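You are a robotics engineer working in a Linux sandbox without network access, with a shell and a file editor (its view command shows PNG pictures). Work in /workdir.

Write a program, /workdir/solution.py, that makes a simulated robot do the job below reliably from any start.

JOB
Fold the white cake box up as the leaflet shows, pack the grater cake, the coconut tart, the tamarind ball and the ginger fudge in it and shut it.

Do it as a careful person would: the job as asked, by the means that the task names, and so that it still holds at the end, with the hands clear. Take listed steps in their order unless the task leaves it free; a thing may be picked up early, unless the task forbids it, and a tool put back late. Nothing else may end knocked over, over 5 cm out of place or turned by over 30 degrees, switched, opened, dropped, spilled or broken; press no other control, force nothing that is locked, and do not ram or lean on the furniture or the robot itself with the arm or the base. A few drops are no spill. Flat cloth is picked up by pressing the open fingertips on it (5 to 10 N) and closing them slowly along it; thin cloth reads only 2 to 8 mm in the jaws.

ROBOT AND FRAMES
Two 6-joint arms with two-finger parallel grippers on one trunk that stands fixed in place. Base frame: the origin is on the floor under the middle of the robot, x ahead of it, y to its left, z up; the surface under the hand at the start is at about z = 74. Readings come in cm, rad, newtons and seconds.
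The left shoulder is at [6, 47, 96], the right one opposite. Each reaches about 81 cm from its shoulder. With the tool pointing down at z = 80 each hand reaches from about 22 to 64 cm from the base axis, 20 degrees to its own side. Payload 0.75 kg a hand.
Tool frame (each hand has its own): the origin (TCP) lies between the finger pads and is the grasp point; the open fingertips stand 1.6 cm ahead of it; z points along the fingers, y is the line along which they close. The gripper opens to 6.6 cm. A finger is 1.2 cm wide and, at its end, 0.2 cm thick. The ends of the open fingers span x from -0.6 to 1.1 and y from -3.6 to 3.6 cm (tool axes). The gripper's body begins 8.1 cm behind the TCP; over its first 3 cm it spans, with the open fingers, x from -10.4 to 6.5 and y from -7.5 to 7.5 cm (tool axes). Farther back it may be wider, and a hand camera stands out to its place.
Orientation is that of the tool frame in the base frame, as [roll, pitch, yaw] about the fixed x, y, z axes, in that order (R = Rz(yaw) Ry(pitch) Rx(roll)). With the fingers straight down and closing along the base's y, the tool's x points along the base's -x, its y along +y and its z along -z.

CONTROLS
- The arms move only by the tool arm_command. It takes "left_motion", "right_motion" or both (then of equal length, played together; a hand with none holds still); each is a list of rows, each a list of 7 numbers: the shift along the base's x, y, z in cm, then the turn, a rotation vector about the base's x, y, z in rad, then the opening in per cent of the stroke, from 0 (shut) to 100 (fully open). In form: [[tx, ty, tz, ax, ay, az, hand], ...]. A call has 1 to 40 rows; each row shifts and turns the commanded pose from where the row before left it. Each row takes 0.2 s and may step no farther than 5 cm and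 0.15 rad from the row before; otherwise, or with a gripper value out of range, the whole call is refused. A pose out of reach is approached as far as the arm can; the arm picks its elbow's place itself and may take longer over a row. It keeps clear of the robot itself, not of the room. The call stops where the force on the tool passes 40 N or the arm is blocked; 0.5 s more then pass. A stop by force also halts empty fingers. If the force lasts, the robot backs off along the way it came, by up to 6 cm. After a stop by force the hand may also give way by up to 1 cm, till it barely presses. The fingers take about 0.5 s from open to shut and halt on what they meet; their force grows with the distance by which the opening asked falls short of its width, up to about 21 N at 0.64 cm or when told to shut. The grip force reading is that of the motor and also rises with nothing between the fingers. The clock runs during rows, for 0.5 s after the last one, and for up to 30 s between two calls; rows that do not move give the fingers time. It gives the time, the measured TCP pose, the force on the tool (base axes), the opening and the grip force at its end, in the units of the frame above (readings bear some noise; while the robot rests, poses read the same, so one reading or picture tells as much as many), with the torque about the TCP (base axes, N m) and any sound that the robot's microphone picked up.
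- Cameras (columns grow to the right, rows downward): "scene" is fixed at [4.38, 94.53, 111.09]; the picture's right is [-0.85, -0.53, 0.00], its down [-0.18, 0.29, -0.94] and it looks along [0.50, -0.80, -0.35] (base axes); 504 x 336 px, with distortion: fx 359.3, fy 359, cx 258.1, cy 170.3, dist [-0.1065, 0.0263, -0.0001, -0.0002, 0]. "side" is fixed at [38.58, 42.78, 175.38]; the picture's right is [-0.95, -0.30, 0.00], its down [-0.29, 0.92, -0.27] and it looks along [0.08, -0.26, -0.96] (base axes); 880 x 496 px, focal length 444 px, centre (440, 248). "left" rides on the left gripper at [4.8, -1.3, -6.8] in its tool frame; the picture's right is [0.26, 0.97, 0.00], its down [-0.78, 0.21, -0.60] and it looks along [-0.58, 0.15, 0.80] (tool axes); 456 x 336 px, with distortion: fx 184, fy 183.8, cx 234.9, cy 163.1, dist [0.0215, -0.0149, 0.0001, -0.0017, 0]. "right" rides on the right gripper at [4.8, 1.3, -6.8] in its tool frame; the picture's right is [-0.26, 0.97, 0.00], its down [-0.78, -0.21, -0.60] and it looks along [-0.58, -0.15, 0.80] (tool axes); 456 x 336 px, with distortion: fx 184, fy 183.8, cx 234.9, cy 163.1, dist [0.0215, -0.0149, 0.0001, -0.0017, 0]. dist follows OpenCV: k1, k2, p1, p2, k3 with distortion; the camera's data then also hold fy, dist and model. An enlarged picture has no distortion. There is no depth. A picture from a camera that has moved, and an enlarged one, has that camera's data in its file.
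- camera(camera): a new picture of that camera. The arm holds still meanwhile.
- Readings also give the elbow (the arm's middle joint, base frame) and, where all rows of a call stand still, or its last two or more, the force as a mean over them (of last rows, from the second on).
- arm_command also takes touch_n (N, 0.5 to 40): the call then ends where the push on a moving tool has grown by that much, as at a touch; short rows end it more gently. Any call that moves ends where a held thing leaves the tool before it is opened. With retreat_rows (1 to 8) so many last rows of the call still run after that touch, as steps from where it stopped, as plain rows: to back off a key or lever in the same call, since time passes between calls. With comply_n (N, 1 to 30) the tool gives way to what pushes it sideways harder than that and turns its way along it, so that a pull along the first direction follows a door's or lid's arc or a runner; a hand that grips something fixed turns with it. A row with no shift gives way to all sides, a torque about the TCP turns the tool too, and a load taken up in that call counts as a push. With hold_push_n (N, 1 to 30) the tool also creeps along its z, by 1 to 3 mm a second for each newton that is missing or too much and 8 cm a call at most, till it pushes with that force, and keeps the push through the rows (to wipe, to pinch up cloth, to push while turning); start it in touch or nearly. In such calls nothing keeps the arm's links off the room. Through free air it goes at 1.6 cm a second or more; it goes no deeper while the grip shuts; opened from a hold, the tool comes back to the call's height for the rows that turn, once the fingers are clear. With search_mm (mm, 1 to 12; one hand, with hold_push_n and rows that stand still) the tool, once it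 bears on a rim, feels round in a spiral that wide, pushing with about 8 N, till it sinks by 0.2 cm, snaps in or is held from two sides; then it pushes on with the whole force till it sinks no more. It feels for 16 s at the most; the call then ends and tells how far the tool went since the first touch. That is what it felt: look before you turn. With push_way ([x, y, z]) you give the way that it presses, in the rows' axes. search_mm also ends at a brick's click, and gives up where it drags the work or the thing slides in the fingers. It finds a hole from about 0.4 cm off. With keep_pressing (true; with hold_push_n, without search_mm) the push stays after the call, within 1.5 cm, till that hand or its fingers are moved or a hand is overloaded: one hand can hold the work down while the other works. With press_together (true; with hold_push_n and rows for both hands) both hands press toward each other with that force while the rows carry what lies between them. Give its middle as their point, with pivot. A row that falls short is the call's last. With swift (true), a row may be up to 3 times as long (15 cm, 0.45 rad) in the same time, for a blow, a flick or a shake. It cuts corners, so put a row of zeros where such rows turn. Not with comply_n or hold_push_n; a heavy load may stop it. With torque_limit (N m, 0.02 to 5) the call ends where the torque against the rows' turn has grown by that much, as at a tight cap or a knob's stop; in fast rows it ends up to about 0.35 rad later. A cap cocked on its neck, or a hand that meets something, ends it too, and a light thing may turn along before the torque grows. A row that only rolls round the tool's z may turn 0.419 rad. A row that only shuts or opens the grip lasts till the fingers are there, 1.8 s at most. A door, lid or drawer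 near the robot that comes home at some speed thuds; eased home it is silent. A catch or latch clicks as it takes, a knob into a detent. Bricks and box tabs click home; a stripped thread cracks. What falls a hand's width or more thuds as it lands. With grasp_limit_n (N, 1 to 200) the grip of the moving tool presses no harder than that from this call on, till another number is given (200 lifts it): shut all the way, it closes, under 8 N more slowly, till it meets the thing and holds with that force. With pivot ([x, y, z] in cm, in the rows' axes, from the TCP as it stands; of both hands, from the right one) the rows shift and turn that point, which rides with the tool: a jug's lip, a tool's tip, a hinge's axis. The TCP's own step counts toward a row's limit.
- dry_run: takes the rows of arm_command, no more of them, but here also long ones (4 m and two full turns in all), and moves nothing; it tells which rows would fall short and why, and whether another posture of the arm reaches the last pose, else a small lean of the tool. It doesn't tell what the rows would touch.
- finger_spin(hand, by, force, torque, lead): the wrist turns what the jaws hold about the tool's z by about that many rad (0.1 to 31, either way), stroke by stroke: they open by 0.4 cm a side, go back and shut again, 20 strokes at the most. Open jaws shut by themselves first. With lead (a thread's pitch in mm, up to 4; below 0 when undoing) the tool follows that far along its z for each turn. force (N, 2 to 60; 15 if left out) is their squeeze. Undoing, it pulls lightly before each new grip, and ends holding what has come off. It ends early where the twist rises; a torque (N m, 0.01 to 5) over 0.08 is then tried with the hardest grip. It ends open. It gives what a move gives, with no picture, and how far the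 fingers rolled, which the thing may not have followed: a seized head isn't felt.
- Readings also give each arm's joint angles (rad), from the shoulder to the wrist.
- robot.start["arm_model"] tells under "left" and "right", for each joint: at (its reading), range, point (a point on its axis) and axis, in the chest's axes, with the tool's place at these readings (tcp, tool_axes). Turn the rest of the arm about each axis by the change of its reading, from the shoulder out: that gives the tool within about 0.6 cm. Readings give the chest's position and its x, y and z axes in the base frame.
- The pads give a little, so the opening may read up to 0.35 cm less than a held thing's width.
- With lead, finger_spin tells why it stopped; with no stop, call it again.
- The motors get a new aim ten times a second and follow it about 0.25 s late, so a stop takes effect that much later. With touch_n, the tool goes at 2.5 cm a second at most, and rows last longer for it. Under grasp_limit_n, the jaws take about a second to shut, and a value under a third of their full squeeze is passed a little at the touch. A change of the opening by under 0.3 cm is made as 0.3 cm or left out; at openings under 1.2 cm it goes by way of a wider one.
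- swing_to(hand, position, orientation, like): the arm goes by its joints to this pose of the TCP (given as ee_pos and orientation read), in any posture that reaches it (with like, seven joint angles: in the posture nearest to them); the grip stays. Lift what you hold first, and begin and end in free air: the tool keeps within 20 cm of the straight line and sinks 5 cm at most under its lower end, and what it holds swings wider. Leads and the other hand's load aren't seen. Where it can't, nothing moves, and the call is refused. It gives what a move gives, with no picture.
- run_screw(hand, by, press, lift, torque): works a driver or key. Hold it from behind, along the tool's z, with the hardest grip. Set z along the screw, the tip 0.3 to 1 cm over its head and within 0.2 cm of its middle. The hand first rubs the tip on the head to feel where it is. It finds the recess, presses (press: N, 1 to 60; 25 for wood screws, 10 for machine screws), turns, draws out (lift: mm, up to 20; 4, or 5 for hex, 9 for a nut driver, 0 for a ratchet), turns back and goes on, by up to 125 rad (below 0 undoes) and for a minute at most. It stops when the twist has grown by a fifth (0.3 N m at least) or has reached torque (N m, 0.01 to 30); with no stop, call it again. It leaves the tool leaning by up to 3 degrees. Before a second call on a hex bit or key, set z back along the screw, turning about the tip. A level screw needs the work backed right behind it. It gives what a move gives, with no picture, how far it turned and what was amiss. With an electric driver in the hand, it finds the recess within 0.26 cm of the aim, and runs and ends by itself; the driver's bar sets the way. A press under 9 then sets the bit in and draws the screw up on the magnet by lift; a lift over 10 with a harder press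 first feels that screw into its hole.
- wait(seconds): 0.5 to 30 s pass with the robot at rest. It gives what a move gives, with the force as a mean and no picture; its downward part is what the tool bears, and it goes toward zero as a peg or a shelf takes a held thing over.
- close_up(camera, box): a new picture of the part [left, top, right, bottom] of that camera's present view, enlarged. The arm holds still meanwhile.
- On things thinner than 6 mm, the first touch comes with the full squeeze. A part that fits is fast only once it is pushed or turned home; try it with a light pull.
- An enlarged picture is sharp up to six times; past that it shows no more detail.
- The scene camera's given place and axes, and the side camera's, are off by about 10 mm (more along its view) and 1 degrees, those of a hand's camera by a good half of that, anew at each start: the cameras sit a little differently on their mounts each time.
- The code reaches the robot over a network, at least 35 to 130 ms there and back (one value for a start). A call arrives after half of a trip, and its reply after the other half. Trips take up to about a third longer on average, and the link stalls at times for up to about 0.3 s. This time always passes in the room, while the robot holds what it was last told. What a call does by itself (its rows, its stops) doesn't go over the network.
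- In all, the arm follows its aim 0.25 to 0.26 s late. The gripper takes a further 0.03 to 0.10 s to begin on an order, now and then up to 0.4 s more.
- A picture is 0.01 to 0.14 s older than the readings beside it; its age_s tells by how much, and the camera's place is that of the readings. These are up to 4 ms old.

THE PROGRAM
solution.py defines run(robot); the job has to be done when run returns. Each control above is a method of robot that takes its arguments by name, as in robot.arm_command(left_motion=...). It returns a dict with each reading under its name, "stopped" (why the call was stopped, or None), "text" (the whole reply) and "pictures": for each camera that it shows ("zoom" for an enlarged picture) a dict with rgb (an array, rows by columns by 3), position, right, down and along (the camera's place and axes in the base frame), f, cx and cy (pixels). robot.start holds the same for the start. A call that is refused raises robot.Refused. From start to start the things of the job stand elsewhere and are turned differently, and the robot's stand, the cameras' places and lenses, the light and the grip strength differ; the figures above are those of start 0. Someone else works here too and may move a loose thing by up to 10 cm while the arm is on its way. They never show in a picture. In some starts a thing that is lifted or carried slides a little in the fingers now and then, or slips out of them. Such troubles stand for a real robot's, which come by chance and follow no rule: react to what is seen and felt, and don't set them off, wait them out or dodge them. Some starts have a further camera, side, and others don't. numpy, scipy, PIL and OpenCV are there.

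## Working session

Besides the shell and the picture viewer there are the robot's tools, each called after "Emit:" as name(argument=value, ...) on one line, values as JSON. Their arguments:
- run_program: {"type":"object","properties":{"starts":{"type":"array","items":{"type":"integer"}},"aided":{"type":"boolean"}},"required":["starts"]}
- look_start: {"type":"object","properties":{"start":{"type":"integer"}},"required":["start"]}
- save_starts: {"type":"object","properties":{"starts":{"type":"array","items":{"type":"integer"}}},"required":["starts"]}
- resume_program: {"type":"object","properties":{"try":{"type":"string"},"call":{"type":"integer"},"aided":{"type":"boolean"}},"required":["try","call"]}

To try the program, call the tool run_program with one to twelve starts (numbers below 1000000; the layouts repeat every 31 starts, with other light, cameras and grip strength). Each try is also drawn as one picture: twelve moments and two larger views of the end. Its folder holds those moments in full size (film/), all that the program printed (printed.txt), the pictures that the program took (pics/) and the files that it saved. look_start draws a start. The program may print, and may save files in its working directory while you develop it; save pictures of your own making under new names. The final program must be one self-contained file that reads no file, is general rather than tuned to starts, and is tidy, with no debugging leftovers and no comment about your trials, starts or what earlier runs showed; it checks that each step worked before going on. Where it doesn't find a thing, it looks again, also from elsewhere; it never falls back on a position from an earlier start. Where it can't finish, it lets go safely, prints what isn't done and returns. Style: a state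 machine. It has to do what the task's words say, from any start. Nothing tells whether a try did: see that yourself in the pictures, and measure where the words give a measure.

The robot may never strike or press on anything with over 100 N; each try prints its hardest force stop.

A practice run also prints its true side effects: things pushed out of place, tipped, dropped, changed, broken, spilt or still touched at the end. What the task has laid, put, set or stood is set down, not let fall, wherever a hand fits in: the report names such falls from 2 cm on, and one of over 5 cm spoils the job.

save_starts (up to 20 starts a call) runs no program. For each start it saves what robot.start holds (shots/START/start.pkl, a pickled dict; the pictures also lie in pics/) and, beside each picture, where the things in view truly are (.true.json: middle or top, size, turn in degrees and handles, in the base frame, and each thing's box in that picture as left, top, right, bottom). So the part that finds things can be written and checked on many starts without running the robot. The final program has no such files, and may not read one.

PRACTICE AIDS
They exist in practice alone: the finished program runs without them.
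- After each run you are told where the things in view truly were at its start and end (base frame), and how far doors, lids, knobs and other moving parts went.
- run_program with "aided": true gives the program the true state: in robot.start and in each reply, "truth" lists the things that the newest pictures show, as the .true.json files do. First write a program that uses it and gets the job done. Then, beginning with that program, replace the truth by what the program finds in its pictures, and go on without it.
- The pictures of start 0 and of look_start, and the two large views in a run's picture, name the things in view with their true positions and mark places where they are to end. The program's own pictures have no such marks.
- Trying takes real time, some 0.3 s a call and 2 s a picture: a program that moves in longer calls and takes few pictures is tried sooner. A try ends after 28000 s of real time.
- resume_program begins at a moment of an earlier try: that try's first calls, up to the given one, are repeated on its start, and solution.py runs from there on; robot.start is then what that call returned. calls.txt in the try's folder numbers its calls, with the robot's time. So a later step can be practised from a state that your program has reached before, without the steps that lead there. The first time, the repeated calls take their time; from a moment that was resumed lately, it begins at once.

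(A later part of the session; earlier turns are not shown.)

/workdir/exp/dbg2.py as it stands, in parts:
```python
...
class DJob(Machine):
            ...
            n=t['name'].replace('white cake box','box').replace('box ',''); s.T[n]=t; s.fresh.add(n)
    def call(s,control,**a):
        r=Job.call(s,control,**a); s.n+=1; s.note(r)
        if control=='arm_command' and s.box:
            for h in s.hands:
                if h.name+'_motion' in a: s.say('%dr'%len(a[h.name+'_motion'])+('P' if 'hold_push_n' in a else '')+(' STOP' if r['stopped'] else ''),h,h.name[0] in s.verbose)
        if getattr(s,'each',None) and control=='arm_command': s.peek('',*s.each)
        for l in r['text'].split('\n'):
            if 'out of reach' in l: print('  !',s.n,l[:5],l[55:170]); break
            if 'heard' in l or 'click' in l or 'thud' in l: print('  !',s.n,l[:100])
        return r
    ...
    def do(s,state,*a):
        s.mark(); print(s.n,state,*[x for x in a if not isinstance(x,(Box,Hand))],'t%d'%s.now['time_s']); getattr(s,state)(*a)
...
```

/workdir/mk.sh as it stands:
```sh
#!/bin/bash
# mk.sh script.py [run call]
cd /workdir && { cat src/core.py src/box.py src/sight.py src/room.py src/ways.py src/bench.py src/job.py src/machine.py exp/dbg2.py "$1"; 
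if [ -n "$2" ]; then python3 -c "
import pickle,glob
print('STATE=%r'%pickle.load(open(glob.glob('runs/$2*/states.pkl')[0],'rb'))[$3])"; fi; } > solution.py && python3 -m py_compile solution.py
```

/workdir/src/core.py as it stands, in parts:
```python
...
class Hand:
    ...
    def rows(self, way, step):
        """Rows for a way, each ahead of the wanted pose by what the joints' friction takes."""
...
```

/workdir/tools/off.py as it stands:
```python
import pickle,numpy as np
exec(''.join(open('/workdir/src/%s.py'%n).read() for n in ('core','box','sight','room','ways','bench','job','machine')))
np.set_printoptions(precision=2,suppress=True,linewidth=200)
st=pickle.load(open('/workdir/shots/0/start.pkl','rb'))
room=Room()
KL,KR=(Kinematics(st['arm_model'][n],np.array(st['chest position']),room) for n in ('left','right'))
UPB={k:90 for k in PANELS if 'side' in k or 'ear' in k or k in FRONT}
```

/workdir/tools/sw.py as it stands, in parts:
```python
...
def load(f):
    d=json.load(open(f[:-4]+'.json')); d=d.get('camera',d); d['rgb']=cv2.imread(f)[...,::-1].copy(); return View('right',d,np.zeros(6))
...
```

```bash
cd /workdir; awk '/ pack ginger/,/ check_packing/' runs/181_start18/trace.txt | cut -c1-170 | head -90
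```

```text
538 pack ginger fudge t813
539 3r l w6.57 (-12.3 25.4 22.5) (-13.9 31.7 22.5) F 8 -1 2
540 19r r w6.60 (20.2 -23.6 10.2) (17.9 -17.4 10.0) F 2 2 3
see 541 fudge [-0.7  0.4] 8 ball [-0.2  0.4] 0
542 2r r w6.60 (20.1 -23.2 8.8) (17.0 -17.4 8.8) F 8 11 -3
r [50, 0, 26, 1] m0.23
543 3r r w6.60 (20.1 -23.3 3.7) (17.0 -17.5 3.8) F 1 3 4
544 2r r w6.60 (20.4 -23.4 3.5) (17.3 -17.5 3.5) F -6 -9 4
545 4r r w6.60 (20.1 -23.3 1.0) (16.9 -17.5 1.0) F 2 3 4
546 6r r w5.21 (19.7 -22.7 0.9) (17.2 -18.1 0.9) F 1 2 4
547 21r r w5.08 (-0.5 3.3 8.2) (-5.5 3.3 8.4) F -6 -18 0
551 0.87 0.3s (39.9 5.0 -14) d[-0.7  0.2  0.1] -0
552 4r STOP r w2.54 (-2.1 3.1 4.9) (-4.6 3.1 4.9) F -4 -11 0
width 5.21
553 23r r w0.00 (18.5 -20.5 1.4) F 0 1 3
pack ginger fudge: stopped in row 4 (right hand): the held thing left the tool; the commanded pose is now the measured one
554 3r l w6.57 (-12.8 25.3 22.2) (-14.4 31.7 22.2) F -5 2 -1
555 6r r w3.00 (17.1 -22.7 5.6) (15.7 -20.1 5.6) F 7 8 -6
556 12r r w6.60 (2.9 -26.2 20.9) (1.3 -19.8 20.8) F 7 10 0
559 0.87 0.2s (40.0 5.0 -14) d[-0.6  0.2  0.1] -0
559 seek ginger fudge t845
560 3r l w6.57 (-12.5 25.3 22.2) (-14.2 31.7 22.3) F 3 -2 0
561 6r r w6.60 (10.7 -18.9 22.3) (9.1 -12.5 22.3) F -9 -14 -6
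see 562 ball [-0.1  0.5] 0 tart [-0.4  0.5] 0
563 3r l w6.57 (-12.5 25.3 22.3) (-14.2 31.7 22.3) F 6 -1 -1
564 8r r w6.60 (-4.2 -9.1 23.0) (-9.5 -5.3 22.7) F -4 -18 -5
see 565 cake [-0.3  0.8] 12 fudge [-0.2  1.2] 11 ball [-0.4  0.7] 0 tart [-0.5  0.7] 0
565 pack ginger fudge t852
566 3r l w6.57 (-12.6 25.4 22.4) (-14.2 31.8 22.4) F 9 -2 1
567 30r r w6.60 (-5.9 3.4 8.1) (0.6 4.1 8.1) F 2 6 4
see 568 fudge [-0.6 -0.1] 11
569 2r r w6.60 (-5.8 3.0 9.4) (0.8 3.7 9.4) F 7 21 -3
r [50, 0, 26, 0] m0.21
570 3r r w6.60 (-6.0 2.6 3.6) (0.6 3.3 3.5) F 1 4 3
571 2r r w6.60 (-5.9 2.9 3.5) (0.6 3.6 3.5) F -6 -17 2
572 4r r w6.57 (-5.9 3.0 1.9) (0.6 3.7 1.9) F -1 -3 8
573 6r r w5.21 (-5.5 2.8 0.9) (-0.3 3.4 0.9) F -2 -4 5
574 7r STOP r w3.89 (-4.1 3.6 9.7) (-0.2 3.8 9.7) F -4 -12 0
width 5.21
575 6r r w1.62 (-3.1 3.8 3.3) (-1.5 4.0 3.3) F -5 -18 23
pack ginger fudge: stopped in row 7 (right hand): the held thing left the tool; the commanded pose is now the measured one
576 3r l w6.57 (-12.4 25.3 22.3) (-14.0 31.7 22.4) F -9 1 -4
577 6r r w3.14 (-4.0 0.3 4.5) (-0.9 0.7 4.5) F 5 16 -4
578 21r r w6.60 (2.8 -26.1 21.3) (1.1 -19.7 21.3) F 6 11 1
581 0.87 0.2s (40.0 5.1 -14) d[-0.7  0.2  0.1] -0
581 seek ginger fudge t885
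582 3r l w6.57 (-12.8 25.2 22.0) (-14.5 31.6 22.1) F 10 -2 2
583 5r r w6.60 (11.0 -22.9 22.9) (9.3 -16.5 23.5) F -10 -11 -5
see 584 cake [0.2 0.6] -2 ball [-0.   0.5] 0 tart [-0.3  0.5] 0
585 3r l w6.57 (-12.6 25.2 22.6) (-14.2 31.5 22.5) F 0 -1 -5
586 8r r w6.60 (-4.4 -10.9 22.5) (-9.8 -7.1 22.5) F -4 -15 -4
see 587 ball [-0.3  0.6] 0 cake [-0.2  0.8] 8 fudge [-0.6  0.7] 0 tart [-0.4  0.6] 0
587 pack ginger fudge t892
588 3r l w6.57 (-12.9 25.1 22.2) (-14.6 31.5 22.3) F 7 0 2
589 30r r w6.60 (-5.9 3.4 7.9) (0.7 4.0 7.8) F 2 7 4
see 590 fudge [-0.6  0.1] 0
591 2r r w6.60 (-5.9 3.4 9.5) (0.7 4.1 9.5) F 7 22 -2
r [50, 0, 26, 0] m0.19
592 3r r w6.60 (-5.9 3.1 3.7) (0.6 3.8 3.7) F 1 2 3
593 4r r w6.60 (-5.8 3.6 1.9) (0.7 4.3 1.9) F -5 -12 7
594 6r r w4.98 (-5.2 3.5 1.1) (-0.2 4.1 1.2) F -4 -14 3
595 5r r w4.98 (-5.6 3.0 8.5) (-0.6 3.0 8.5) F 6 21 -3
599 0.85 0.3s (40.0 5.1 -14) d[-0.7  0.2  0.1] -0
600 4r r w4.98 (-5.6 3.1 3.6) (-0.7 3.1 3.6) F 2 3 2
601 4r r w4.98 (-5.6 3.3 1.4) (-0.7 3.3 1.4) F -5 -16 4
602 5r r w5.87 (-6.1 3.4 1.4) (-0.2 3.4 1.4) F -5 -15 4
603 5r r w5.87 (-6.0 3.7 10.1) (-0.1 3.7 10.1) F -1 -2 -6
width 4.98
603 pack coconut tart t916
604 3r l w6.57 (-12.4 25.2 22.5) (-14.1 31.6 22.5) F -8 0 -2
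605 31r r w6.40 (17.0 -14.4 9.6) (11.2 -11.7 9.7) F 2 3 4
see 606 cake [-2.1  1.2] 42 tart [-0.7  0.6] 0 ball [-0.6  0.6] 0
607 2r r w6.40 (17.0 -14.5 9.0) (11.2 -11.7 9.0) F 12 15 -2
r [50, 0, 10, 1] m0.27
608 3r r w6.40 (16.7 -14.7 3.6) (10.9 -11.9 3.6) F 2 4 4
609 2r r w6.40 (17.2 -14.4 3.3) (11.4 -11.7 3.3) F -10 -13 2
610 4r r w6.40 (16.8 -14.6 1.0) (11.1 -11.8 1.0) F 2 3 3
611 6r r w4.19 (15.6 -14.2 0.6) (11.9 -12.4 0.6) F 1 0 3
612 15r r w4.22 (-0.5 -2.3 8.9) (-4.7 -2.3 8.9) F -6 -19 0
616 0.86 0.3s (39.5 5.2 -15) d[-0.7  0.3  0.1] 0
617 4r r w4.22 (-0.8 -3.2 3.4) (-5.1 -3.2 3.4) F 1 4 3
618 4r r w4.22 (-0.9 -2.7 1.6) (-5.1 -2.7 1.5) F -2 -7 3
619 5r r w5.12 (-0.5 -2.7 1.4) (-5.6 -2.7 1.4) F -3 -11 3
620 5r r w5.12 (-0.4 -2.5 10.3) (-5.5 -2.5 10.2) F 0 0 -6
width 4.19
620 pack tamarind ball t942
621 3r l w6.57 (-12.9 25.2 22.1) (-14.5 31.5 22.1) F 10 0 0
622 39r r w5.74 (22.9 -15.1 7.5) (28.0 -17.5 7.3) F 11 11 0
see 623 ball [-0.5  0. ] 0
624 2r r w5.74 (23.8 -14.5 10.4) (29.0 -16.9 10.5) F 16 15 -2
```

```bash
cd /workdir; ls runs/181_start18/pics | awk -F_ '$1>=540 && $1<=600' | tr '\n' ' '; cat tools/pk.py; grep -n "^55[0-3]\|^57[3-5]" runs/181_start18/calls.txt | cut -c1-300
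```

```text
543_zoom.json 543_zoom.png 544_zoom.json 544_zoom.png 545_left.json 545_left.png 546_right.json 546_right.png 550_zoom.json 550_zoom.png 551_zoom.json 551_zoom.png 552_left.json 552_left.png 553_right.json 553_right.png 557_zoom.json 557_zoom.png 558_zoom.json 558_zoom.png 559_left.json 559_left.png 566_zoom.json 566_zoom.png 567_zoom.json 567_zoom.png 568_left.json 568_left.png 569_right.json 569_right.png 572_right.json 572_right.png 580_zoom.json 580_zoom.png 581_zoom.json 581_zoom.png 582_left.json 582_left.png 583_right.json 583_right.png 590_right.json 590_right.png 597_zoom.json 597_zoom.png 598_zoom.json 598_zoom.png 599_left.json 599_left.png 600_right.json 600_right.png import sys,glob,cv2,numpy as np,os
run=sorted(glob.glob('/workdir/runs/*'))[-1] if sys.argv[1]=='last' else glob.glob('/workdir/runs/%s_*'%sys.argv[1])[0]
pat=sys.argv[2]; cols=int(sys.argv[3]); w=int(sys.argv[4]); fs=sorted(glob.glob(run+'/pics/*%s*.png'%pat))
fs=eval('fs[%s]'%sys.argv[5]) if len(sys.argv)>5 else fs
ims=[]
for f in fs:
    i=cv2.imread(f); i=cv2.resize(i,(w,int(w*.75)),interpolation=cv2.INTER_AREA); cv2.putText(i,os.path.basename(f)[:-4],(3,14),0,.45,(0,0,255),1); ims.append(i)
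ims+=[ims[0]*0]*(-len(ims)%cols)
cv2.imwrite('/workdir/view/a.png',np.vstack([np.hstack(ims[i:i+cols]) for i in range(0,len(ims),cols)]))
550:550 831.2 s camera
551:551 831.3 s camera
552:552 833.9 s arm_command
553:553 839.1 s arm_command
573:573 868.5 s arm_command
574:574 870.7 s arm_command
575:575 872.5 s arm_command
```

```bash
cd /workdir; ls runs/181_start18/pics | grep right.png | tail -32 | tr '\n' ' '; sed -n 538,553p runs/181_start18/calls.txt | tr '\n' ';'; ls runs/181_start18/pics | wc -l
```

```text
612_right.png 615_right.png 618_right.png 635_right.png 638_right.png 641_right.png 650_right.png 657_right.png 668_right.png 675_right.png 686_right.png 693_right.png 697_right.png 704_right.png 720_right.png 729_right.png 737_right.png 742_right.png 752_right.png 763_right.png 770_right.png 779_right.png 784_right.png 793_right.png 804_right.png 811_right.png 820_right.png 825_right.png 834_right.png 843_right.png 852_right.png 863_right.png 538 813.0 s arm_command;539 814.2 s arm_command;540 819.0 s arm_command;541 819.1 s camera;542 820.2 s arm_command;543 821.4 s arm_command;544 822.3 s arm_command;545 823.7 s arm_command;546 826.1 s arm_command;547 830.9 s arm_command;548 831.0 s close_up;549 831.1 s close_up;550 831.2 s camera;551 831.3 s camera;552 833.9 s arm_command;553 839.1 s arm_command;714
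```

```bash
cd /workdir; cat runs/181_start18/pics/612_right.json | head -c 600; echo; python3 tools/pk.py 181 right 4 300 0:1 >/dev/null; python3 - <<'E'
import cv2,numpy as np
fs=['runs/181_start18/pics/%d_right.png'%k for k in (590,600,612,615,618,635,638,641)]
ims=[cv2.resize(cv2.imread(f),(342,252)) for f in fs]
cv2.imwrite('view/a.png',np.vstack([np.hstack(ims[:4]),np.hstack(ims[4:])]))
E
```

```text
{"position": [40.42, -11.23, 104.06], "right": [0.2384, 0.9711, 0.0133], "down": [0.7037, -0.1821, 0.6868], "along": [0.6694, -0.1544, -0.7267], "f": 184.0, "cx": 234.9, "cy": 163.1, "fy": 183.8, "dist": [0.0215, -0.0149, 0.0001, -0.0017, 0], "model": "radial", "age_s": 0.101}
```

View /workdir/view/a.png

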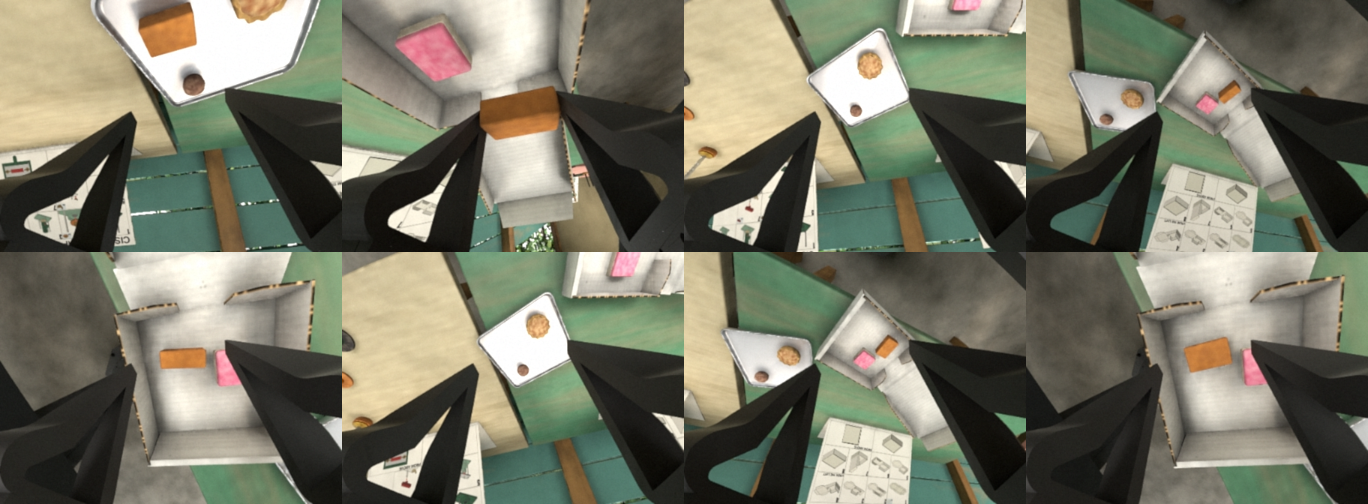

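```bash
cd /workdir; awk '/^661 shut/,/^703 shut/' runs/181_start18/trace.txt | cut -c1-150 | tail -n +8; echo; awk '/^743 shut/,/ move_tray/' runs/181_start18/trace.txt | cut -c1-150 | tail -n 22; grep -A14 "^482 raise_flap" runs/181_start25/trace.txt | cut -c1-200
```

```text
670 2r r w2.97 (-1.5 -9.4 3.7) (1.4 -9.3 3.7) F -6 -11 6
671 2r r w2.97 (-1.5 -9.2 3.9) (1.5 -9.2 3.9) F -1 -2 -4
672 30r l w0.00 (-0.1 34.4 8.9) F 3 2 3
676 0.81 0.3s (40.0 18.2 -11) d[-0.7  0.1  0.1] 0
677 2r l w0.00 (-0.1 34.5 8.9) F 11 7 -6
l [0, 0] m0.44
678 3r l w0.00 (0.1 34.1 5.3) F 2 1 3
679 2r l w0.00 (-0.1 32.1 3.6) F 3 2 4
680 22r l w0.00 (0.0 7.3 7.1) F 10 4 -6
684 0.80 2.9s (40.0 18.1 -11) d[-0.7  0.2  0. ] -0 bwall=92/90 lid=26/28
685 21r l w6.57 (0.2 9.3 3.9) (0.1 3.9 7.7) F -10 4 4
689 0.74 2.1s (40.1 17.8 -12) d[-0.6  0.1  0.1] 0 lid=60/59
690 8r r w2.97 (-1.5 -14.1 10.7) (1.5 -14.1 10.7) F -1 1 -5
691 17r r w2.97 (-1.5 -6.0 11.4) (1.5 -6.0 11.4) F -6 -19 5
692 14r l w6.60 (-0.1 9.4 2.5) (-0.1 4.0 6.3) F -6 10 20
692 14r r w2.97 (-1.2 -7.8 5.8) (1.7 -7.8 5.8) F 2 -4 5
693 4r r w2.97 (-2.0 -11.5 8.9) (0.9 -11.5 8.9) F 4 12 -6
694 12rP l w6.60 (-0.2 9.0 1.4) (-0.3 3.7 5.3) F -6 4 15
698 0.55 1.7s (40.1 16.1 -11) d[-1.  -1.9  0. ] -0 lid=90/86 flap=95/34
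699 7r l w6.60 (-0.5 18.6 10.5) (-0.6 13.2 14.3) F 0 -1 -8
700 19r r w6.60 (3.5 -36.9 21.1) (2.2 -30.5 21.1) F 7 10 0
703 0.85 3.6s (40.3 18.3 -11) d[-0.7  0.1  0.1] 0 inner=93/? bwall=53/52 lid=51/52 flap=49/46
703 shut t1061

760 22r l w0.00 (0.0 7.4 7.2) F 10 1 -5
764 0.79 2.8s (40.6 19.8 -10) d[-0.7  0.1  0. ] 0 bwall=77/78 lid=59/58 Rwing=111/?
765 21r l w6.53 (-0.1 9.1 3.9) (-0.1 3.8 7.7) F -9 2 4
769 0.53 2.2s (40.8 19.3 -10) d[-0.5 -0.4  0. ] 0 bwall=90/85 lid=70/68 flap=67/46
770 8r r w2.90 (-1.3 -13.8 11.6) (1.6 -13.8 11.6) F -2 0 -6
771 16r r w2.90 (-1.5 -6.6 9.7) (1.4 -6.6 9.8) F -8 -16 2
772 14r l w6.60 (0.3 9.3 2.5) (0.2 3.9 6.4) F -5 9 19
772 14r r w2.90 (-1.3 -7.8 5.8) (1.6 -7.8 5.8) F 2 1 4
773 4r r w2.90 (-1.8 -11.7 8.9) (1.1 -11.7 8.9) F 5 12 -6
774 12rP l w6.60 (0.4 9.3 2.5) (0.3 3.9 6.4) F -5 4 14
778 0.72 1.9s (40.8 19.7 -10) d[-0.7  0.1  0. ] -0 lid=80/79 flap=80/86 Rwing=112/102
779 8r r w2.90 (-1.2 -13.7 11.8) (1.7 -13.7 11.8) F -2 0 -6
780 16r r w2.90 (-1.3 -7.8 5.8) (1.6 -7.8 5.8) F -7 -18 5
781 14r l w6.57 (-0.2 9.3 1.6) (-0.2 3.9 5.3) F -8 1 8
781 14r r w2.90 (-1.8 -7.2 6.0) (1.1 -7.2 6.0) F 1 3 3
782 4r r w2.90 (-1.4 -11.9 9.0) (1.5 -11.9 9.0) F 6 12 -5
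783 12rP l w6.60 (0.1 9.1 0.8) (0.0 3.7 4.7) F -6 3 14
787 0.86 0.8s (40.7 20.0 -10) d[-0.6  0.1  0. ] -0 lid=95/95 Rwing=115/102
788 7r l w6.53 (-0.3 16.7 9.8) (-0.3 11.3 13.6) F 0 -1 -6
789 18r r w6.57 (2.9 -41.0 21.4) (1.6 -34.6 21.4) F 8 10 0
792 0.91 4.1s (40.5 20.5 -10) d[-0.6  0.1  0.1] -1 Rwing=119/102
792 move_tray t1209
482 raise_flap lid flap t736
483 16r l w6.60 (-0.2 30.6 8.3) (-0.3 36.7 5.7) F -8 -4 3
487 0.90 0.3s (38.2 11.1 -20) d[ 0.2 -0.   0.1] -0
488 2r l w6.60 (0.2 30.8 8.5) (0.1 36.8 5.9) F 14 6 -4
l [0, 0, 0, 1] m0.54
489 3r l w6.60 (0.0 28.4 3.4) (0.0 34.5 0.8) F 3 1 3
490 2r l w6.60 (0.1 27.8 3.0) (0.0 33.8 0.4) F 2 4 3
491 12r STOP l w3.86 (-0.3 29.8 2.6) (-0.4 33.4 1.2) F -3 -1 1
raise_flap lid flap: stopped in row 5 (right hand): the force on the tool passed its limit at 40 N (the readings are from after the stop); the commanded pose is now the measured one
492 6r l w5.38 (-0.3 30.9 6.8) (-0.4 35.9 4.7) F -2 -2 -6
493 11r l w6.60 (-11.2 19.1 23.0) (-13.4 25.3 23.2) F 10 1 0
494 6r r w3.00 (0.8 -3.9 5.8) (-2.1 -3.4 5.8) F 4 15 -6
495 14r r w6.60 (9.0 -31.0 21.3) (6.8 -24.8 21.2) F 5 12 -1
498 0.84 1.3s (37.8 10.1 -19) d[0.1 0.  0.1] -0 Rwing=97/103
498 raise_flap lid flap t757
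```

```bash
cd /workdir; cat src/sight.py | sed -n 1,341p
```

```text
# ---------------------------------------------------------------- sight

NAMES = list(PANELS)
PIVOT = np.array([40., 15., TABLE])


def sides_of(outline):
    """Corners, side vectors and outward normals of a convex outline."""
    a = np.array(outline, float)
    d = np.roll(a, -1, 0) - a
    n = np.c_[d[:, 1], -d[:, 0]] / np.linalg.norm(d, axis=1)[:, None]
    return a, d, n * np.sign(((a - a.mean(0)) * n).sum(1))[:, None]


class Outline:
    """Points along the panels' borders, each with its panel and the panel joined to it there (-1 at a cut edge)."""

    def __init__(self, step=.9):
        self.lines = np.zeros((len(NAMES), 8, 3))
        self.lines[..., 2] = -9
        points, normals, panels = [], [], []
        for k, name in enumerate(NAMES):
            a, d, n = sides_of(PANELS[name][3])
            self.lines[k, :len(a)] = np.c_[n, -(a * n).sum(1)]
            for corner, side, normal in zip(a, d, n):
                count = int(np.linalg.norm(side) / step)
                points += [corner + side * (i + .5) / count for i in range(count)]
                normals += [normal] * count
                panels += [k] * count
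        self.points, self.normals, self.panel = np.array(points), np.array(normals), np.array(panels)
        beyond = np.c_[self.points + .08 * self.normals, np.ones(len(points))]
        inside = np.einsum('pij,nj->npi', self.lines, beyond).max(2) < 0
        parent = np.array([NAMES.index(PANELS[n][0] or n) for n in NAMES])
        inside &= (parent == self.panel[:, None]) | (np.arange(len(NAMES)) == parent[self.panel][:, None])
        self.joined = np.where(inside.any(1), inside.argmax(1), -1)

    def seen(self, box, eye):
        """The edges that show from a point: places, directions out of their face, panels, and if a cut rim shows."""
        R, t = map(np.array, zip(*(box.placement(name) for name in NAMES)))
        local = np.einsum('pji,pj->pi', R, eye - t)
        upper, k = local[:, 2] > CARD / 2, self.panel
        flat = np.c_[self.points, CARD * upper[k]]
        points = np.einsum('nij,nj->ni', R[k], flat) + t[k]
        ray = local[k] - flat
        cut = self.joined < 0
        keep = (cut | (upper[self.joined] != upper[k])) & (np.abs(ray[:, 2]) > .1 * np.linalg.norm(ray, axis=1))
        there = np.einsum('pji,npj->npi', R, points[:, None] - t)
        part = (CARD / 2 - there[..., 2]) / (local[:, 2] - there[..., 2] + 1e-9)
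        hit = there + part[..., None] * (local - there)
        hit[..., 2] = 1
        hidden = (np.einsum('pij,npj->npi', self.lines, hit).max(2) < .05) & (part > 0) & (part < 1)
        others = np.arange(len(NAMES))
        keep &= ~(hidden & (others != k[:, None]) & (others != self.joined[:, None])).any(1)
        out = np.einsum('nij,nj->ni', R[k][..., :2], self.normals)
        along = np.cross(R[k][..., 2], out)
        rim = cut & ((ray[:, :2] * self.normals).sum(1) > 0)
        return points[keep], out[keep], along[keep], k[keep], rim[keep]


OUTLINE = Outline()


class View:
    """A picture without distortion, its maps of light, greenness and card, and its camera."""

    def __init__(self, name, picture, joints=None, loaded=False):
        self.name, self.joints, rgb = name, joints, np.asarray(picture['rgb'], np.uint8)
        self.slack = (.05, .0005) if joints is None else (.4, .02) if loaded else (.1, .004)
        self.size = np.array(rgb.shape[1::-1])
        self.f, self.centre = np.array([picture['f'], picture.get('fy', picture['f'])]), np.array([picture['cx'], picture['cy']])
        self.given = np.array([picture[k] for k in ('right', 'down', 'along')]).T, np.array(picture['position'], float)
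        self.axes, self.eye = self.given
        if 'dist' in picture:
            K = np.r_[np.c_[np.diag(self.f), self.centre], [[0, 0, 1]]]
            rgb = cv2.undistort(rgb, K, np.array(picture['dist'], float))
        rgb = cv2.GaussianBlur(rgb.astype(np.float32), (0, 0), .7) + 4
        least = rgb.min(2)
        white = np.median(rgb[(least >= np.percentile(least, 94)) & (least <= np.percentile(least, 98))], axis=0)
        self.colour = np.log(rgb / white)
        light, green = self.colour.mean(2), self.colour[..., 1] - self.colour[..., 0]
        dark = cv2.morphologyEx(np.uint8(self.colour.max(2) < -1.15), cv2.MORPH_OPEN, np.ones((4, 4)))
        self.known = 1 - cv2.dilate(dark, np.ones((5, 5))).astype(np.float32)
        self.card = np.clip((.2 - green) / .1, 0, 1) * np.clip((light + 1.4) / .4, 0, 1)
        self.maps = np.dstack([light, green, self.card, self.known]).astype(np.float32)
        self.contrast = ((2 * self.card - 1) * self.known).astype(np.float32)

    def project(self, points):
        local = (points - self.eye) @ self.axes
        return local[..., :2] / np.maximum(local[..., 2:], .1) * self.f + self.centre

    def on_plane(self, pixels, z):
        rays = np.c_[(np.atleast_2d(pixels) - self.centre) / self.f, np.ones(np.size(pixels) // 2)] @ self.axes.T
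        return self.eye + rays * ((z - self.eye[2]) / rays[:, 2:])

    def sample(self, maps, pixels):
        return cv2.remap(maps, pixels.astype(np.float32), None, cv2.INTER_LINEAR)

    def edges(self, box, reach):
        points, out, along, panel, rim = OUTLINE.seen(box, self.eye)
        pixels = self.project(points)
        keep = ((points - self.eye) @ self.axes[:, 2] > 3) & (pixels > 2).all(1) & (pixels < self.size - 3).all(1)
        return Edges(self, reach, *(x[keep] for x in (points, out, along, panel, rim))) if keep.any() else None

    def evidence(self, box):
        """How much the picture speaks for the box's edges, how many of them it shows and how many it should."""
        edges = self.edges(box, 2)
        if not edges:
            return np.zeros(3)
        known, like = edges.known[:, 2], (edges.like * [.6, 1, 1, 1, .6]).max(1)
        odds = np.where(edges.rim, .25 + 2.2 * like, .6 + 1.8 * like) * (.2 + .8 * edges.card[:, 1:4].max(1))
        return np.array([np.log(odds[known]).sum(), (like[known] > .25).sum(), known.sum()])

    def cover(self, box):
        mask = np.zeros(self.size[::-1], np.uint8)
        for name in PANELS:
            corners = box.corners([name])
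            if ((corners - self.eye) @ self.axes[:, 2]).min() > 1:
                cv2.fillConvexPoly(mask, self.project(corners).round().astype(np.int32), 1)
        return mask

    def silhouette(self, box):
        """Points just inside and just outside the box's silhouette, with +1 and -1."""
        points, out = (x[::2] for x in OUTLINE.seen(box, self.eye)[:2])
        border = self.sample(self.cover(box), self.project(points + 1.2 * out)[None])[0] == 0 if len(points) else []
        points, out = points[border], out[border]
        return np.r_[points - out, points + 1.2 * out], np.repeat([1., -1.], len(points))


class Edges:
    """The picture along short lines across the model's visible edges."""

    def __init__(self, view, reach, points, out, along, panel, rim):
        pixels, depth = view.project(points), (points - view.eye) @ view.axes[:, 2]
        tangent = view.project(points + .02 * along) - pixels
        tangent /= np.linalg.norm(tangent, axis=1)[:, None] + 1e-9
        normal = tangent[:, ::-1] * [1, -1]
        normal *= np.sign(((view.project(points + .02 * out) - pixels) * normal).sum(1))[:, None]
        pull = np.c_[normal * view.f, -(normal * (pixels - view.centre)).sum(1)] / depth[:, None] @ view.axes.T
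        self.pixels, self.panel, self.rim = pixels, panel, rim
        self.wrench, self.scale = np.c_[pull, np.cross(points - PIVOT, pull)], np.linalg.norm(pull, axis=1)
        line = pixels[:, None] + np.arange(-reach - 2, reach + 3)[:, None] * normal[:, None]
        light, green, card, known = np.mean([view.sample(view.maps, line + s * tangent[:, None]) for s in (-2, 0, 2)], 0).T
        fall, rise = light[1:-3] - light[3:-1], np.maximum(green[3:-1] - green[1:-3], 0)
        self.step = np.hypot(np.where(rim, np.maximum(fall, 0), fall), 2 * rise).T
        self.known, self.card = np.minimum(known[:-4], known[4:]).T > .9, card[:-4].T
        self.like = self.step ** 2 / (self.step ** 2 + .15 ** 2) * np.where(fall + rise > 0, 1, .6).T * self.card * self.known

    def peaks(self):
        """Strength and exact place of the edges met along each line."""
        before, here, after = self.step[:, :-2], self.step[:, 1:-1], self.step[:, 2:]
        offset = np.clip(.5 * (before - after) / np.minimum(before + after - 2 * here, -1e-6), -.5, .5)
        n = here.shape[1] // 2
        return self.like[:, 1:-1] * ((here >= before) & (here > after)), np.arange(-n, n + 1) + offset


def twists(axes, point, slide=False):
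    """Rows (shift at the pivot, turn) for turning about the columns of axes, after those for sliding along them."""
    axes = axes.T
    turns = np.c_[np.cross(axes, PIVOT - point), axes]
    return np.r_[np.c_[axes, 0 * axes], turns] if slide else turns


def search(views, outline, origin, radius, turn, step=1.):
    """The shift and turn on the table at which a pale thing's outline(view) best parts it from the green around."""
    steps = np.arange(-radius, radius + .01, step)
    shifts = np.stack(np.meshgrid(steps, steps, 0.), -1).reshape(-1, 1, 3)
    turns = np.radians(np.arange(-turn, turn + .01, 3 * step))
    score = np.zeros((len(turns), len(shifts)))
    for view in views:
        points, signs = outline(view)
        for k, angle in enumerate(turns if len(points) else ()):
            placed = (points - origin) @ spin(UP * angle).T + origin + shifts
            score[k] += view.sample(view.contrast, view.project(placed)) @ signs
    k, n = np.unravel_index(score.argmax(), score.shape)
    return score[k, n], shifts[n, 0], np.degrees(turns[k])


class Tracker:
    """Least-squares estimate, with its covariance, of the box and of the errors of cameras and joints."""
    CAMERA = {'scene': 0, 'side': 6, 'left': 12, 'right': 18}
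    ARM = {'left': 24, 'right': 30}
    POSE, FOLD, SIZE = 36, 41, 41 + len(NAMES)
    WEIGHT = .25

    def __init__(self, arms):
        self.arms, self.errors, self.box = arms, np.zeros(self.POSE), None
        fixed, mount, joints = [1.] * 3 + [.016] * 3, [.45] * 3 + [.008] * 3, [.02, .012, .014, .04, .03, .03]
        self.P = np.diag(np.square(2 * fixed + 2 * mount + 2 * joints + [0.] * (self.SIZE - self.POSE)))

    def loosen(self, index, sigma, anew):
        if anew:
            self.P[index], self.P[:, index] = 0, 0
        self.P[index, index] += np.square(sigma)

    def expect(self, box=None, slide=.3, turn=1., lift=0., bend=1., folds=()):
        """Tell how far the box may be from where it is thought to be; folds: name -> (angle, doubt), in degrees."""
        box = box or self.box
        self.box, tilt = box if lift else box.stood(*box.origin[:2], box.yaw), max(lift / 12, .006)
        self.loosen(self.POSE + np.array([0, 1, 5]), [slide, slide, np.radians(turn)], False)
        self.loosen(self.POSE + np.array([2, 3, 4]), [max(lift, .03), tilt, tilt], True)
        self.loosen(np.arange(self.FOLD + 1, self.SIZE), np.radians(bend), False)
        self.assume(dict(folds))

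    def assume(self, folds):
        for name, (angle, doubt) in folds.items():
            self.box = self.box.folded({name: angle})
            self.loosen(self.FOLD + NAMES.index(name), np.radians(doubt), True)

    def aim(self, view, errors=None, own=0):
        """Put a view's camera where it truly is."""
        errors = self.errors if errors is None else errors
        axes, eye = view.given
        if view.name in self.ARM:
            eye, axes = self.arms[view.name].displaced(view.joints, errors[self.ARM[view.name]:][:6], eye, axes)
        error = errors[self.CAMERA[view.name]:][:6] + own
        view.eye, view.axes = eye + axes @ error[:3], axes @ spin(error[3:])
        return view

    def state(self, x, views):
        """The box for the corrections x; the views' cameras are set to match."""
        for k, view in enumerate(views):
            self.aim(view, self.errors + x[:self.POSE], x[self.SIZE + 6 * k:][:6])
        folds = {name: self.box.folds[name] + np.degrees(x[self.FOLD + k]) for k, name in enumerate(NAMES) if k}
        return Box(self.box.origin + x[self.POSE:][:3], spin(x[self.POSE + 3:][:3]) @ self.box.axes, folds)

    def measure(self, x, views, reach):
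        """Edge candidates of all views, and how each correction moves the model's edges across them."""
        box, moves = self.state(x, views), np.zeros((len(NAMES), len(x), 6))
        moves[0, self.POSE:][:6] = twists(np.eye(3), box.origin, True)
        for k, name in list(enumerate(NAMES))[1:]:
            point, axes = box.crease(name)
            moves[k] = moves[NAMES.index(PANELS[name][0])]
            moves[k, self.FOLD + k] = twists(axes[:, 1:2], point + axes[:, 2] * CARD / 2)
        found = []
        for k, view in enumerate(views):
            edges, camera = view.edges(box, reach), np.zeros((len(x), 6))
            if edges:
                camera[self.CAMERA[view.name]:][:6] = camera[self.SIZE + 6 * k:][:6] = twists(view.axes, view.eye, True)
                if view.name in self.ARM:
                    joints = self.arms[view.name].chain(view.joints)[0]
                    camera[self.ARM[view.name]:][:6] = [twists(axis[:, None], point)[0] for axis, point in joints]
                J = np.einsum('ndk,nk->nd', (moves - camera)[edges.panel], edges.wrench)
                found.append((J, *edges.peaks(), np.hypot(.7, .06 * edges.scale)))
        return [np.concatenate(part) for part in zip(*found)] if found else None

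    def anneal(self, x, views, information, window, stages):
        """Draw the model onto the nearest edges through ever narrower windows."""
        H = information
        for reach, widths in stages:
            measured = self.measure(x, views, reach)
            if not measured:
                break
            J, strength, place, least = measured
            spread, step = np.sqrt(((J @ window) * J).sum(1)), np.zeros(len(x))
            for width in widths:
                s = np.clip(width * spread, least, reach / 2.5)
                near = strength ** 2 * np.exp(-.5 * ((place - (J @ step)[:, None]) / s[:, None]) ** 2)
                total = near.sum(1) + 1e-9
                weight = self.WEIGHT * total / (total + .15) / s ** 2
                H = information + J.T @ (J * weight[:, None])
                step = np.linalg.solve(H, J.T @ (weight * (near * place).sum(1) / total) - information @ x)
            x = x + step
        return x, H

    def scan(self, x, views, k, sigma):
        """Try one crease at all likely angles."""
        name, x = NAMES[k - self.FOLD], x.copy()
        ends = np.radians([-70, 120] if 'ear' in name else [-20, 96] if name in ('front wall', 'back wall') else [-20, 125])
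        low, high = np.clip(np.radians(self.box.folds[name]) + np.array([-3, 3]) * sigma, *ends) - np.radians(self.box.folds[name])
        tries = np.arange(low, high + .01, .06)
        scores = []
        for x[k] in tries:
            box = self.state(x, views)
            scores.append(self.WEIGHT * sum(view.evidence(box)[0] for view in views) - .5 * (x[k] / sigma) ** 2)
        x[k] = tries[np.argmax(scores)]
        return x

    def fit(self, views, start=None):
        """Corrections, their information, the evidence for them and the share of edges found."""
        own = np.repeat([view.slack for view in views], 3)
        prior = block_diag(self.P, np.diag(np.square(own))) + 1e-9 * np.eye(self.SIZE + 6 * len(views))
        x, window = np.zeros(len(prior)), prior.copy()
        if start is not None:
            pose = self.POSE + np.array([0, 1, 5])
            x[pose] = start
            prior[pose, pose] += np.square(start)
        information, sigma = np.linalg.inv(prior), np.sqrt(np.diag(prior))
        wide = [k for k in range(self.FOLD + 1, self.SIZE) if sigma[k] > .1]
        for _ in range(2):
            x, _ = self.anneal(x, views, information, window, ((36, (1.2, 1.2, 1, .8, .6)), (18, (.5, .4, .3, .2, .15))))
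            if not wide:
                break
            for k in wide:
                x = self.scan(x, views, k, sigma[k])
                window[k], window[:, k], window[k, k] = 0, 0, .04 ** 2
        x, H = self.anneal(x, views, information, window, ((8, (.2, .15, .1, .05)), (6, (0, 0, 0))))
        box = self.state(x, views)
        score, found, seen = np.sum([view.evidence(box) for view in views], 0)
        return score, found / (seen + 10), x, H

    def accept(self, views, x, H):
        self.box, self.errors = self.state(x, views), self.errors + x[:self.POSE]
        self.P = np.linalg.inv(H)[:self.SIZE, :self.SIZE]
        for name, k in self.ARM.items():
            self.arms[name].errors = self.errors[k:k + 6]

    def search(self, views, box, *extent):
        return search(views, lambda view: self.aim(view).silhouette(box), box.origin, *extent)

    def update(self, views, outcomes=({},)):
        """Fit the pictures under the likeliest of some sets of folds, searching wider if need be; False if the box is not found."""
        box, P, fits, start = self.box, self.P, [], None
        while True:
            for folds in outcomes:
                self.box, self.P = box, P.copy()
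                self.assume(folds)
                fits.append((*self.fit(views, start), self.box, self.P))
            _, self.share, x, H, self.box, self.P = max(fits, key=lambda fit: fit[0])
            if self.share > .8 or start is not None:
                break
            _, shift, turn = self.search(views, self.box, 12, 30)
            start = np.r_[shift[:2], np.radians(turn)]
        if self.share > .48:
            self.accept(views, x, H)
        return self.share > .48

    def find_blank(self, views):
        """Find the flat blank anywhere on the table."""
        guesses = []
        for yaw in range(0, 360, 60):
            box = Box([46, 25, TABLE], yawed(yaw))
            score, shift, turn = self.search(views, box, 26, 30, 2)
            guesses.append((score, Box(box.origin + shift, yawed(yaw + turn))))
        self.expect(box, 1.5, 4, bend=0)
        fits = []
        for _, self.box in sorted(guesses, key=lambda guess: -guess[0])[:4]:
            fits.append((self.fit(views)[0], self.box))
        self.box = max(fits, key=lambda fit: fit[0])[1]
        return self.update(views)
```

```bash
cd /workdir; cat tools/hy.py; cat tools/st1.py; cat exp/r2.py; python3 - <<'E'
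import pickle,cv2,numpy as np
def show(run,ns):
    L=pickle.load(open('runs/%s/looks.pkl'%run,'rb')); rows=[]
    for l in L:
        if l['n'] in ns and 'views' in l:
            ims=[cv2.resize(cv2.imdecode(v[1]['rgb'],1)[...,::-1],(340,255)) for v in l['views']]; ims+=[ims[0]*0]*(4-len(ims)); rows.append(np.hstack(ims))
    return rows
cv2.imwrite('view/a.png',np.vstack(show('181_start10',(629,))+show('181_start18',(685,694))))
E
```

```text
exec(open('/workdir/tools/off.py').read())
import sys,glob
def chain(names,doubt,*rows): return [{n:(a,doubt) for n,a in zip(names,r)} for r in rows]
FR=chain(FRONT,9,(2,5,9),(47,5,8),(45,35,12),(30,60,15))+[{'front wall':(89.5,1.5),'wall top':(78,5),'inner wall':(101,5)}]
LD=chain(('back wall','lid'),9,(8,8),(35,12),(48,32),(50,55))+[{'back wall':(86,3),'lid':(80,4),'lid flap':(88,8)},{'back wall':(88,2),'lid':(94,3),'lid flap':(85,2)}]
for a in sys.argv[1:]:
    r,n,k=a.split(':'); L=[l for l in pickle.load(open(glob.glob('/workdir/runs/%s*/looks.pkl'%r)[0],'rb')) if l['n']<=int(n)][-1]
    views=[]
    for name,p,j,sl in L['views']:
        v=View(name,{**p,'rgb':cv2.imdecode(p['rgb'],1)},j); v.slack=sl; views.append(v)
    o=[]; names=FRONT if k=='f' else ('back wall','lid')
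    for h in (FR if k=='f' else LD):
        t=Tracker({'left':KL,'right':KR}); t.box=Box(*L['box']); t.errors=L['errors'].copy(); t.P=L['P'].copy(); t.assume(h)
        s,sh,x,H=t.fit(views); b=t.state(x,views); o.append('%d %.2f %s'%(s,sh,'/'.join('%d'%b.folds[m] for m in names)))
    print(a,'true',[L['T'].get(m,{}).get('now') for m in names],*o,sep=' | ')
import glob,re,sys
for r in sorted(glob.glob('/workdir/runs/1[6-9]*'))[-int(sys.argv[1]):]:
    try: L=[l.strip() for l in open(r+'/out.txt')]
    except: continue
    zs=[]; sh=[]; st=None
    for i,l in enumerate(L):
        m=re.match(r'(\d+) (\w+) ?(.*?) ?t\d+$',l)
        if m: st=m[2]
        if st=='pack' and re.match(r'\d+ 0\.\d\d ',l):
            g=re.search(r'\) \(\S+ \S+ (\S+)\)',L[i-1]); zs.append(g and g[1])
        if st=='shut' and re.match(r'\d+ 0\.\d\d ',l): sh.append(l.split()[1]+' '+' '.join(re.findall(r'(?:lid|flap)=\S+',l)))
    print(r[-11:],*zs,'|',' ; '.join(sh[2:]))
def script(j):
    j.peekR=45; j.peekY=-9; j.verbose='l'; j.each=FRONT
    j.do('roll_front')
```

View /workdir/view/a.png

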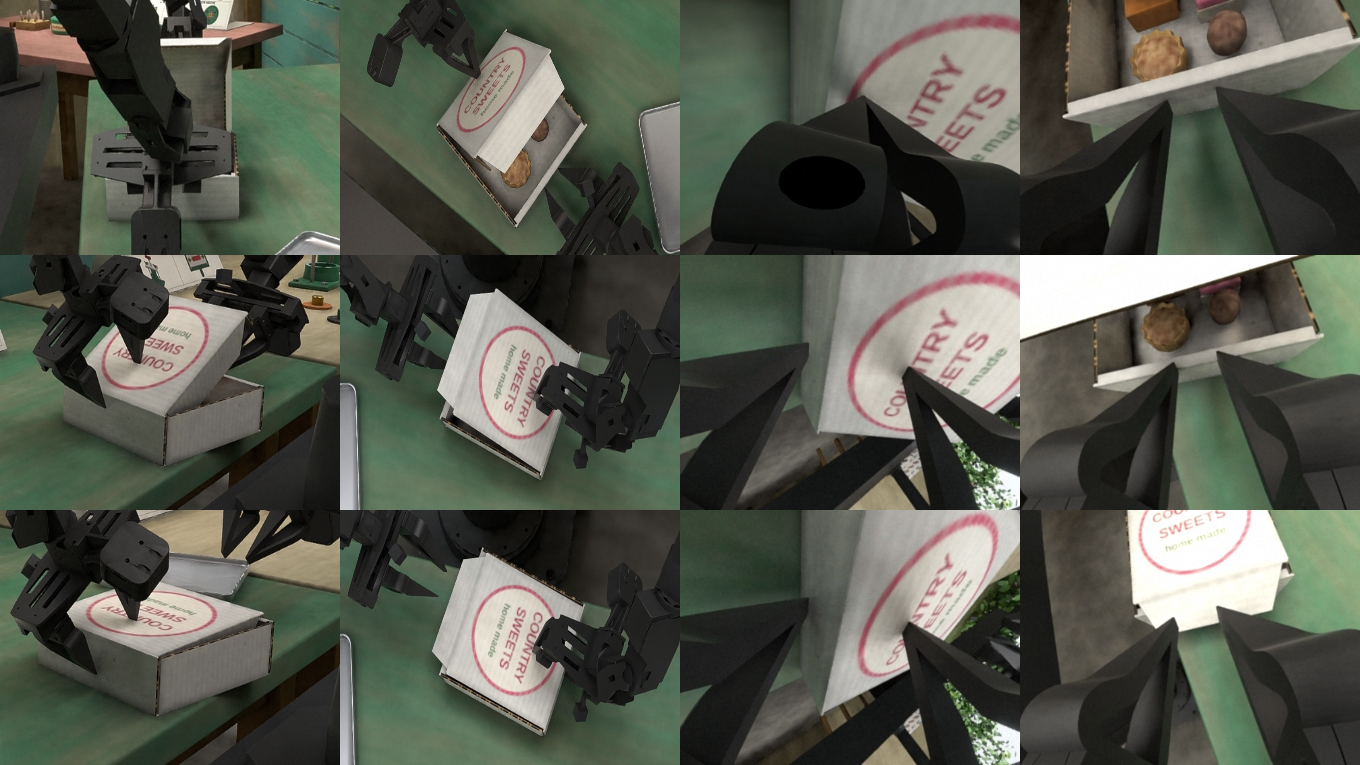

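```bash
cd /workdir; python3 - <<'E'
s=open('exp/dbg2.py').read()
s=s.replace("""    def call(s,control,**a):
""","""    def call(s,control,**a):
        k=getattr(s,'split',0); keys=[x for x in a if x.endswith('_motion')]
        if k and control=='arm_command' and len(a[keys[0]])>k:
            for i in range(0,len(a[keys[0]]),k):
                r=s.call(control,**{**a,**{x:a[x][i:i+k] for x in keys}})
                if r['stopped']: break
            return r
""")
open('exp/dbg2.py','w').write(s)
E
cat > exp/s1.py <<'E'
def script(j):
    t=j.tuck_flap
    def tuck(*a):
        j.peekR=50; j.peekY=-4; j.verbose='lr'; j.each=('back wall','lid','lid flap'); j.split=4
        t(*a); raise SystemError
    j.tuck_flap=tuck
    j.do('shut')
E
./mk.sh exp/s1.py 181_start18 661; for r in 3 4 11 25 27 28 29 30; do grep -A24 " shut t" runs/181_start$r/trace.txt | tail -9 | head -6 | cut -c1-75 | awk '{printf "%s | ", $0} END{print ""}' | sed 's/F [-0-9 ]*//g; s/w[0-9.]* //g; s/[0-9]* [0-9]*r //g' ; done
```

```text
l (0.2 9.0 4.2) (0.2 3.6 8.0) | 637 0.73 2.2s (36.6 13.7 -11) d[0.3 0.3 0. ] 1 lid=65/60 | r (-1.4 -13.9 11.6) (1.5 -13.9 11.6) | r (-1.3 -6.4 10.6) (1.6 -6.4 10.6) | l (-0.1 9.3 1.9) (-0.1 3.9 5.7) | r (-1.6 -7.7 5.7) (1.3 -7.7 5.7) | 
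618 0.80 2.7s (36.1 11.9 -13) d[-0.6  0.3  0. ] 0 bwall=93/90 lid=28/30 | l (0.1 9.2 4.0) (0.1 3.8 7.8) | 623 0.80 2.1s (36.2 11.9 -13) d[-0.6  0.3  0. ] 1 lid=60/60 | r (-1.3 -13.9 11.6) (1.7 -13.9 11.6) | r (-1.5 -6.2 11.4) (1.5 -6.2 11.5) | l (-0.2 9.2 1.8) (-0.2 3.8 5.7) | 
l (0.2 9.1 4.1) (0.2 3.7 7.8) | 653 0.64 2.1s (36.2 18.3 -13) d[-0.5  0.5  0.1] 0 lid=64/61 | r (-1.4 -13.8 11.6) (1.6 -13.8 11.5) | r (-1.5 -6.4 11.0) (1.5 -6.4 11.0) | l (-0.2 9.2 1.9) (-0.2 3.9 5.7) | r (-1.4 -7.6 5.7) (1.6 -7.6 5.7) | 
674 0.77 2.8s (36.2 12.8 -11) d[0.3 0.1 0.1] -0 bwall=89/90 lid=34/32 Lbear | l (-0.1 9.0 4.2) (-0.2 3.7 8.0) | 679 0.68 2.0s (36.1 12.8 -11) d[0.3 0.  0. ] 0 lid=62/60 Rwing=98/? | r (-1.4 -13.8 11.6) (1.5 -13.9 11.6) | r (-1.2 -6.2 11.1) (1.7 -6.1 11.1) | l (0.1 9.0 2.1) (0.0 3.6 5.9) | 
l (0.4 9.1 4.2) (0.3 3.7 8.0) | 634 0.76 2.3s (36.6 16.1 -11) d[-0.2  0.7  0.1] -0 lid=56/58 | r (-1.3 -14.0 11.3) (1.7 -14.0 11.3) | r (-1.4 -6.1 11.8) (1.6 -6.1 11.9) | l (-0.3 9.1 1.9) (-0.2 3.7 5.8) | r (-1.5 -7.7 5.5) (1.5 -7.7 5.5) | 
l (0.1 9.1 3.9) (0.0 3.8 7.7) | 636 0.77 2.4s (36.0 17.8 -12) d[-0.4  0.3  0. ] -0 lid=63/62 | r (-1.4 -14.0 11.5) (1.6 -14.0 11.5) | r (-1.4 -6.3 10.9) (1.6 -6.3 10.9) | l (-0.0 9.1 2.1) (-0.0 3.7 5.9) | r (-1.5 -7.7 5.4) (1.4 -7.7 5.4) | 
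l (0.1 9.1 4.0) (0.0 3.7 7.8) | 620 0.61 2.1s (36.3 11.2 -11) d[ 0.2 -0.6  0. ] 0 lid=70/61 | r (-1.3 -13.9 11.0) (1.7 -13.9 11.0) | r (-1.6 -6.4 10.9) (1.4 -6.4 10.9) | l (0.1 9.4 2.0) (0.1 4.0 5.8) | r (-1.4 -7.7 5.6) (1.6 -7.7 5.6) | 
l (0.2 8.9 4.1) (0.2 3.5 7.9) | 639 0.82 1.0s (36.4 13.6 -14) d[-0.1  0.2  0.1] -0 lid=62/61 | r (-1.4 -13.9 11.6) (1.7 -13.9 11.6) | r (-1.5 -6.3 10.9) (1.6 -6.3 10.9) | l (-0.0 9.0 2.2) (-0.0 3.6 6.0) | r (-1.6 -7.6 5.6) (1.5 -7.6 5.6) | 
```

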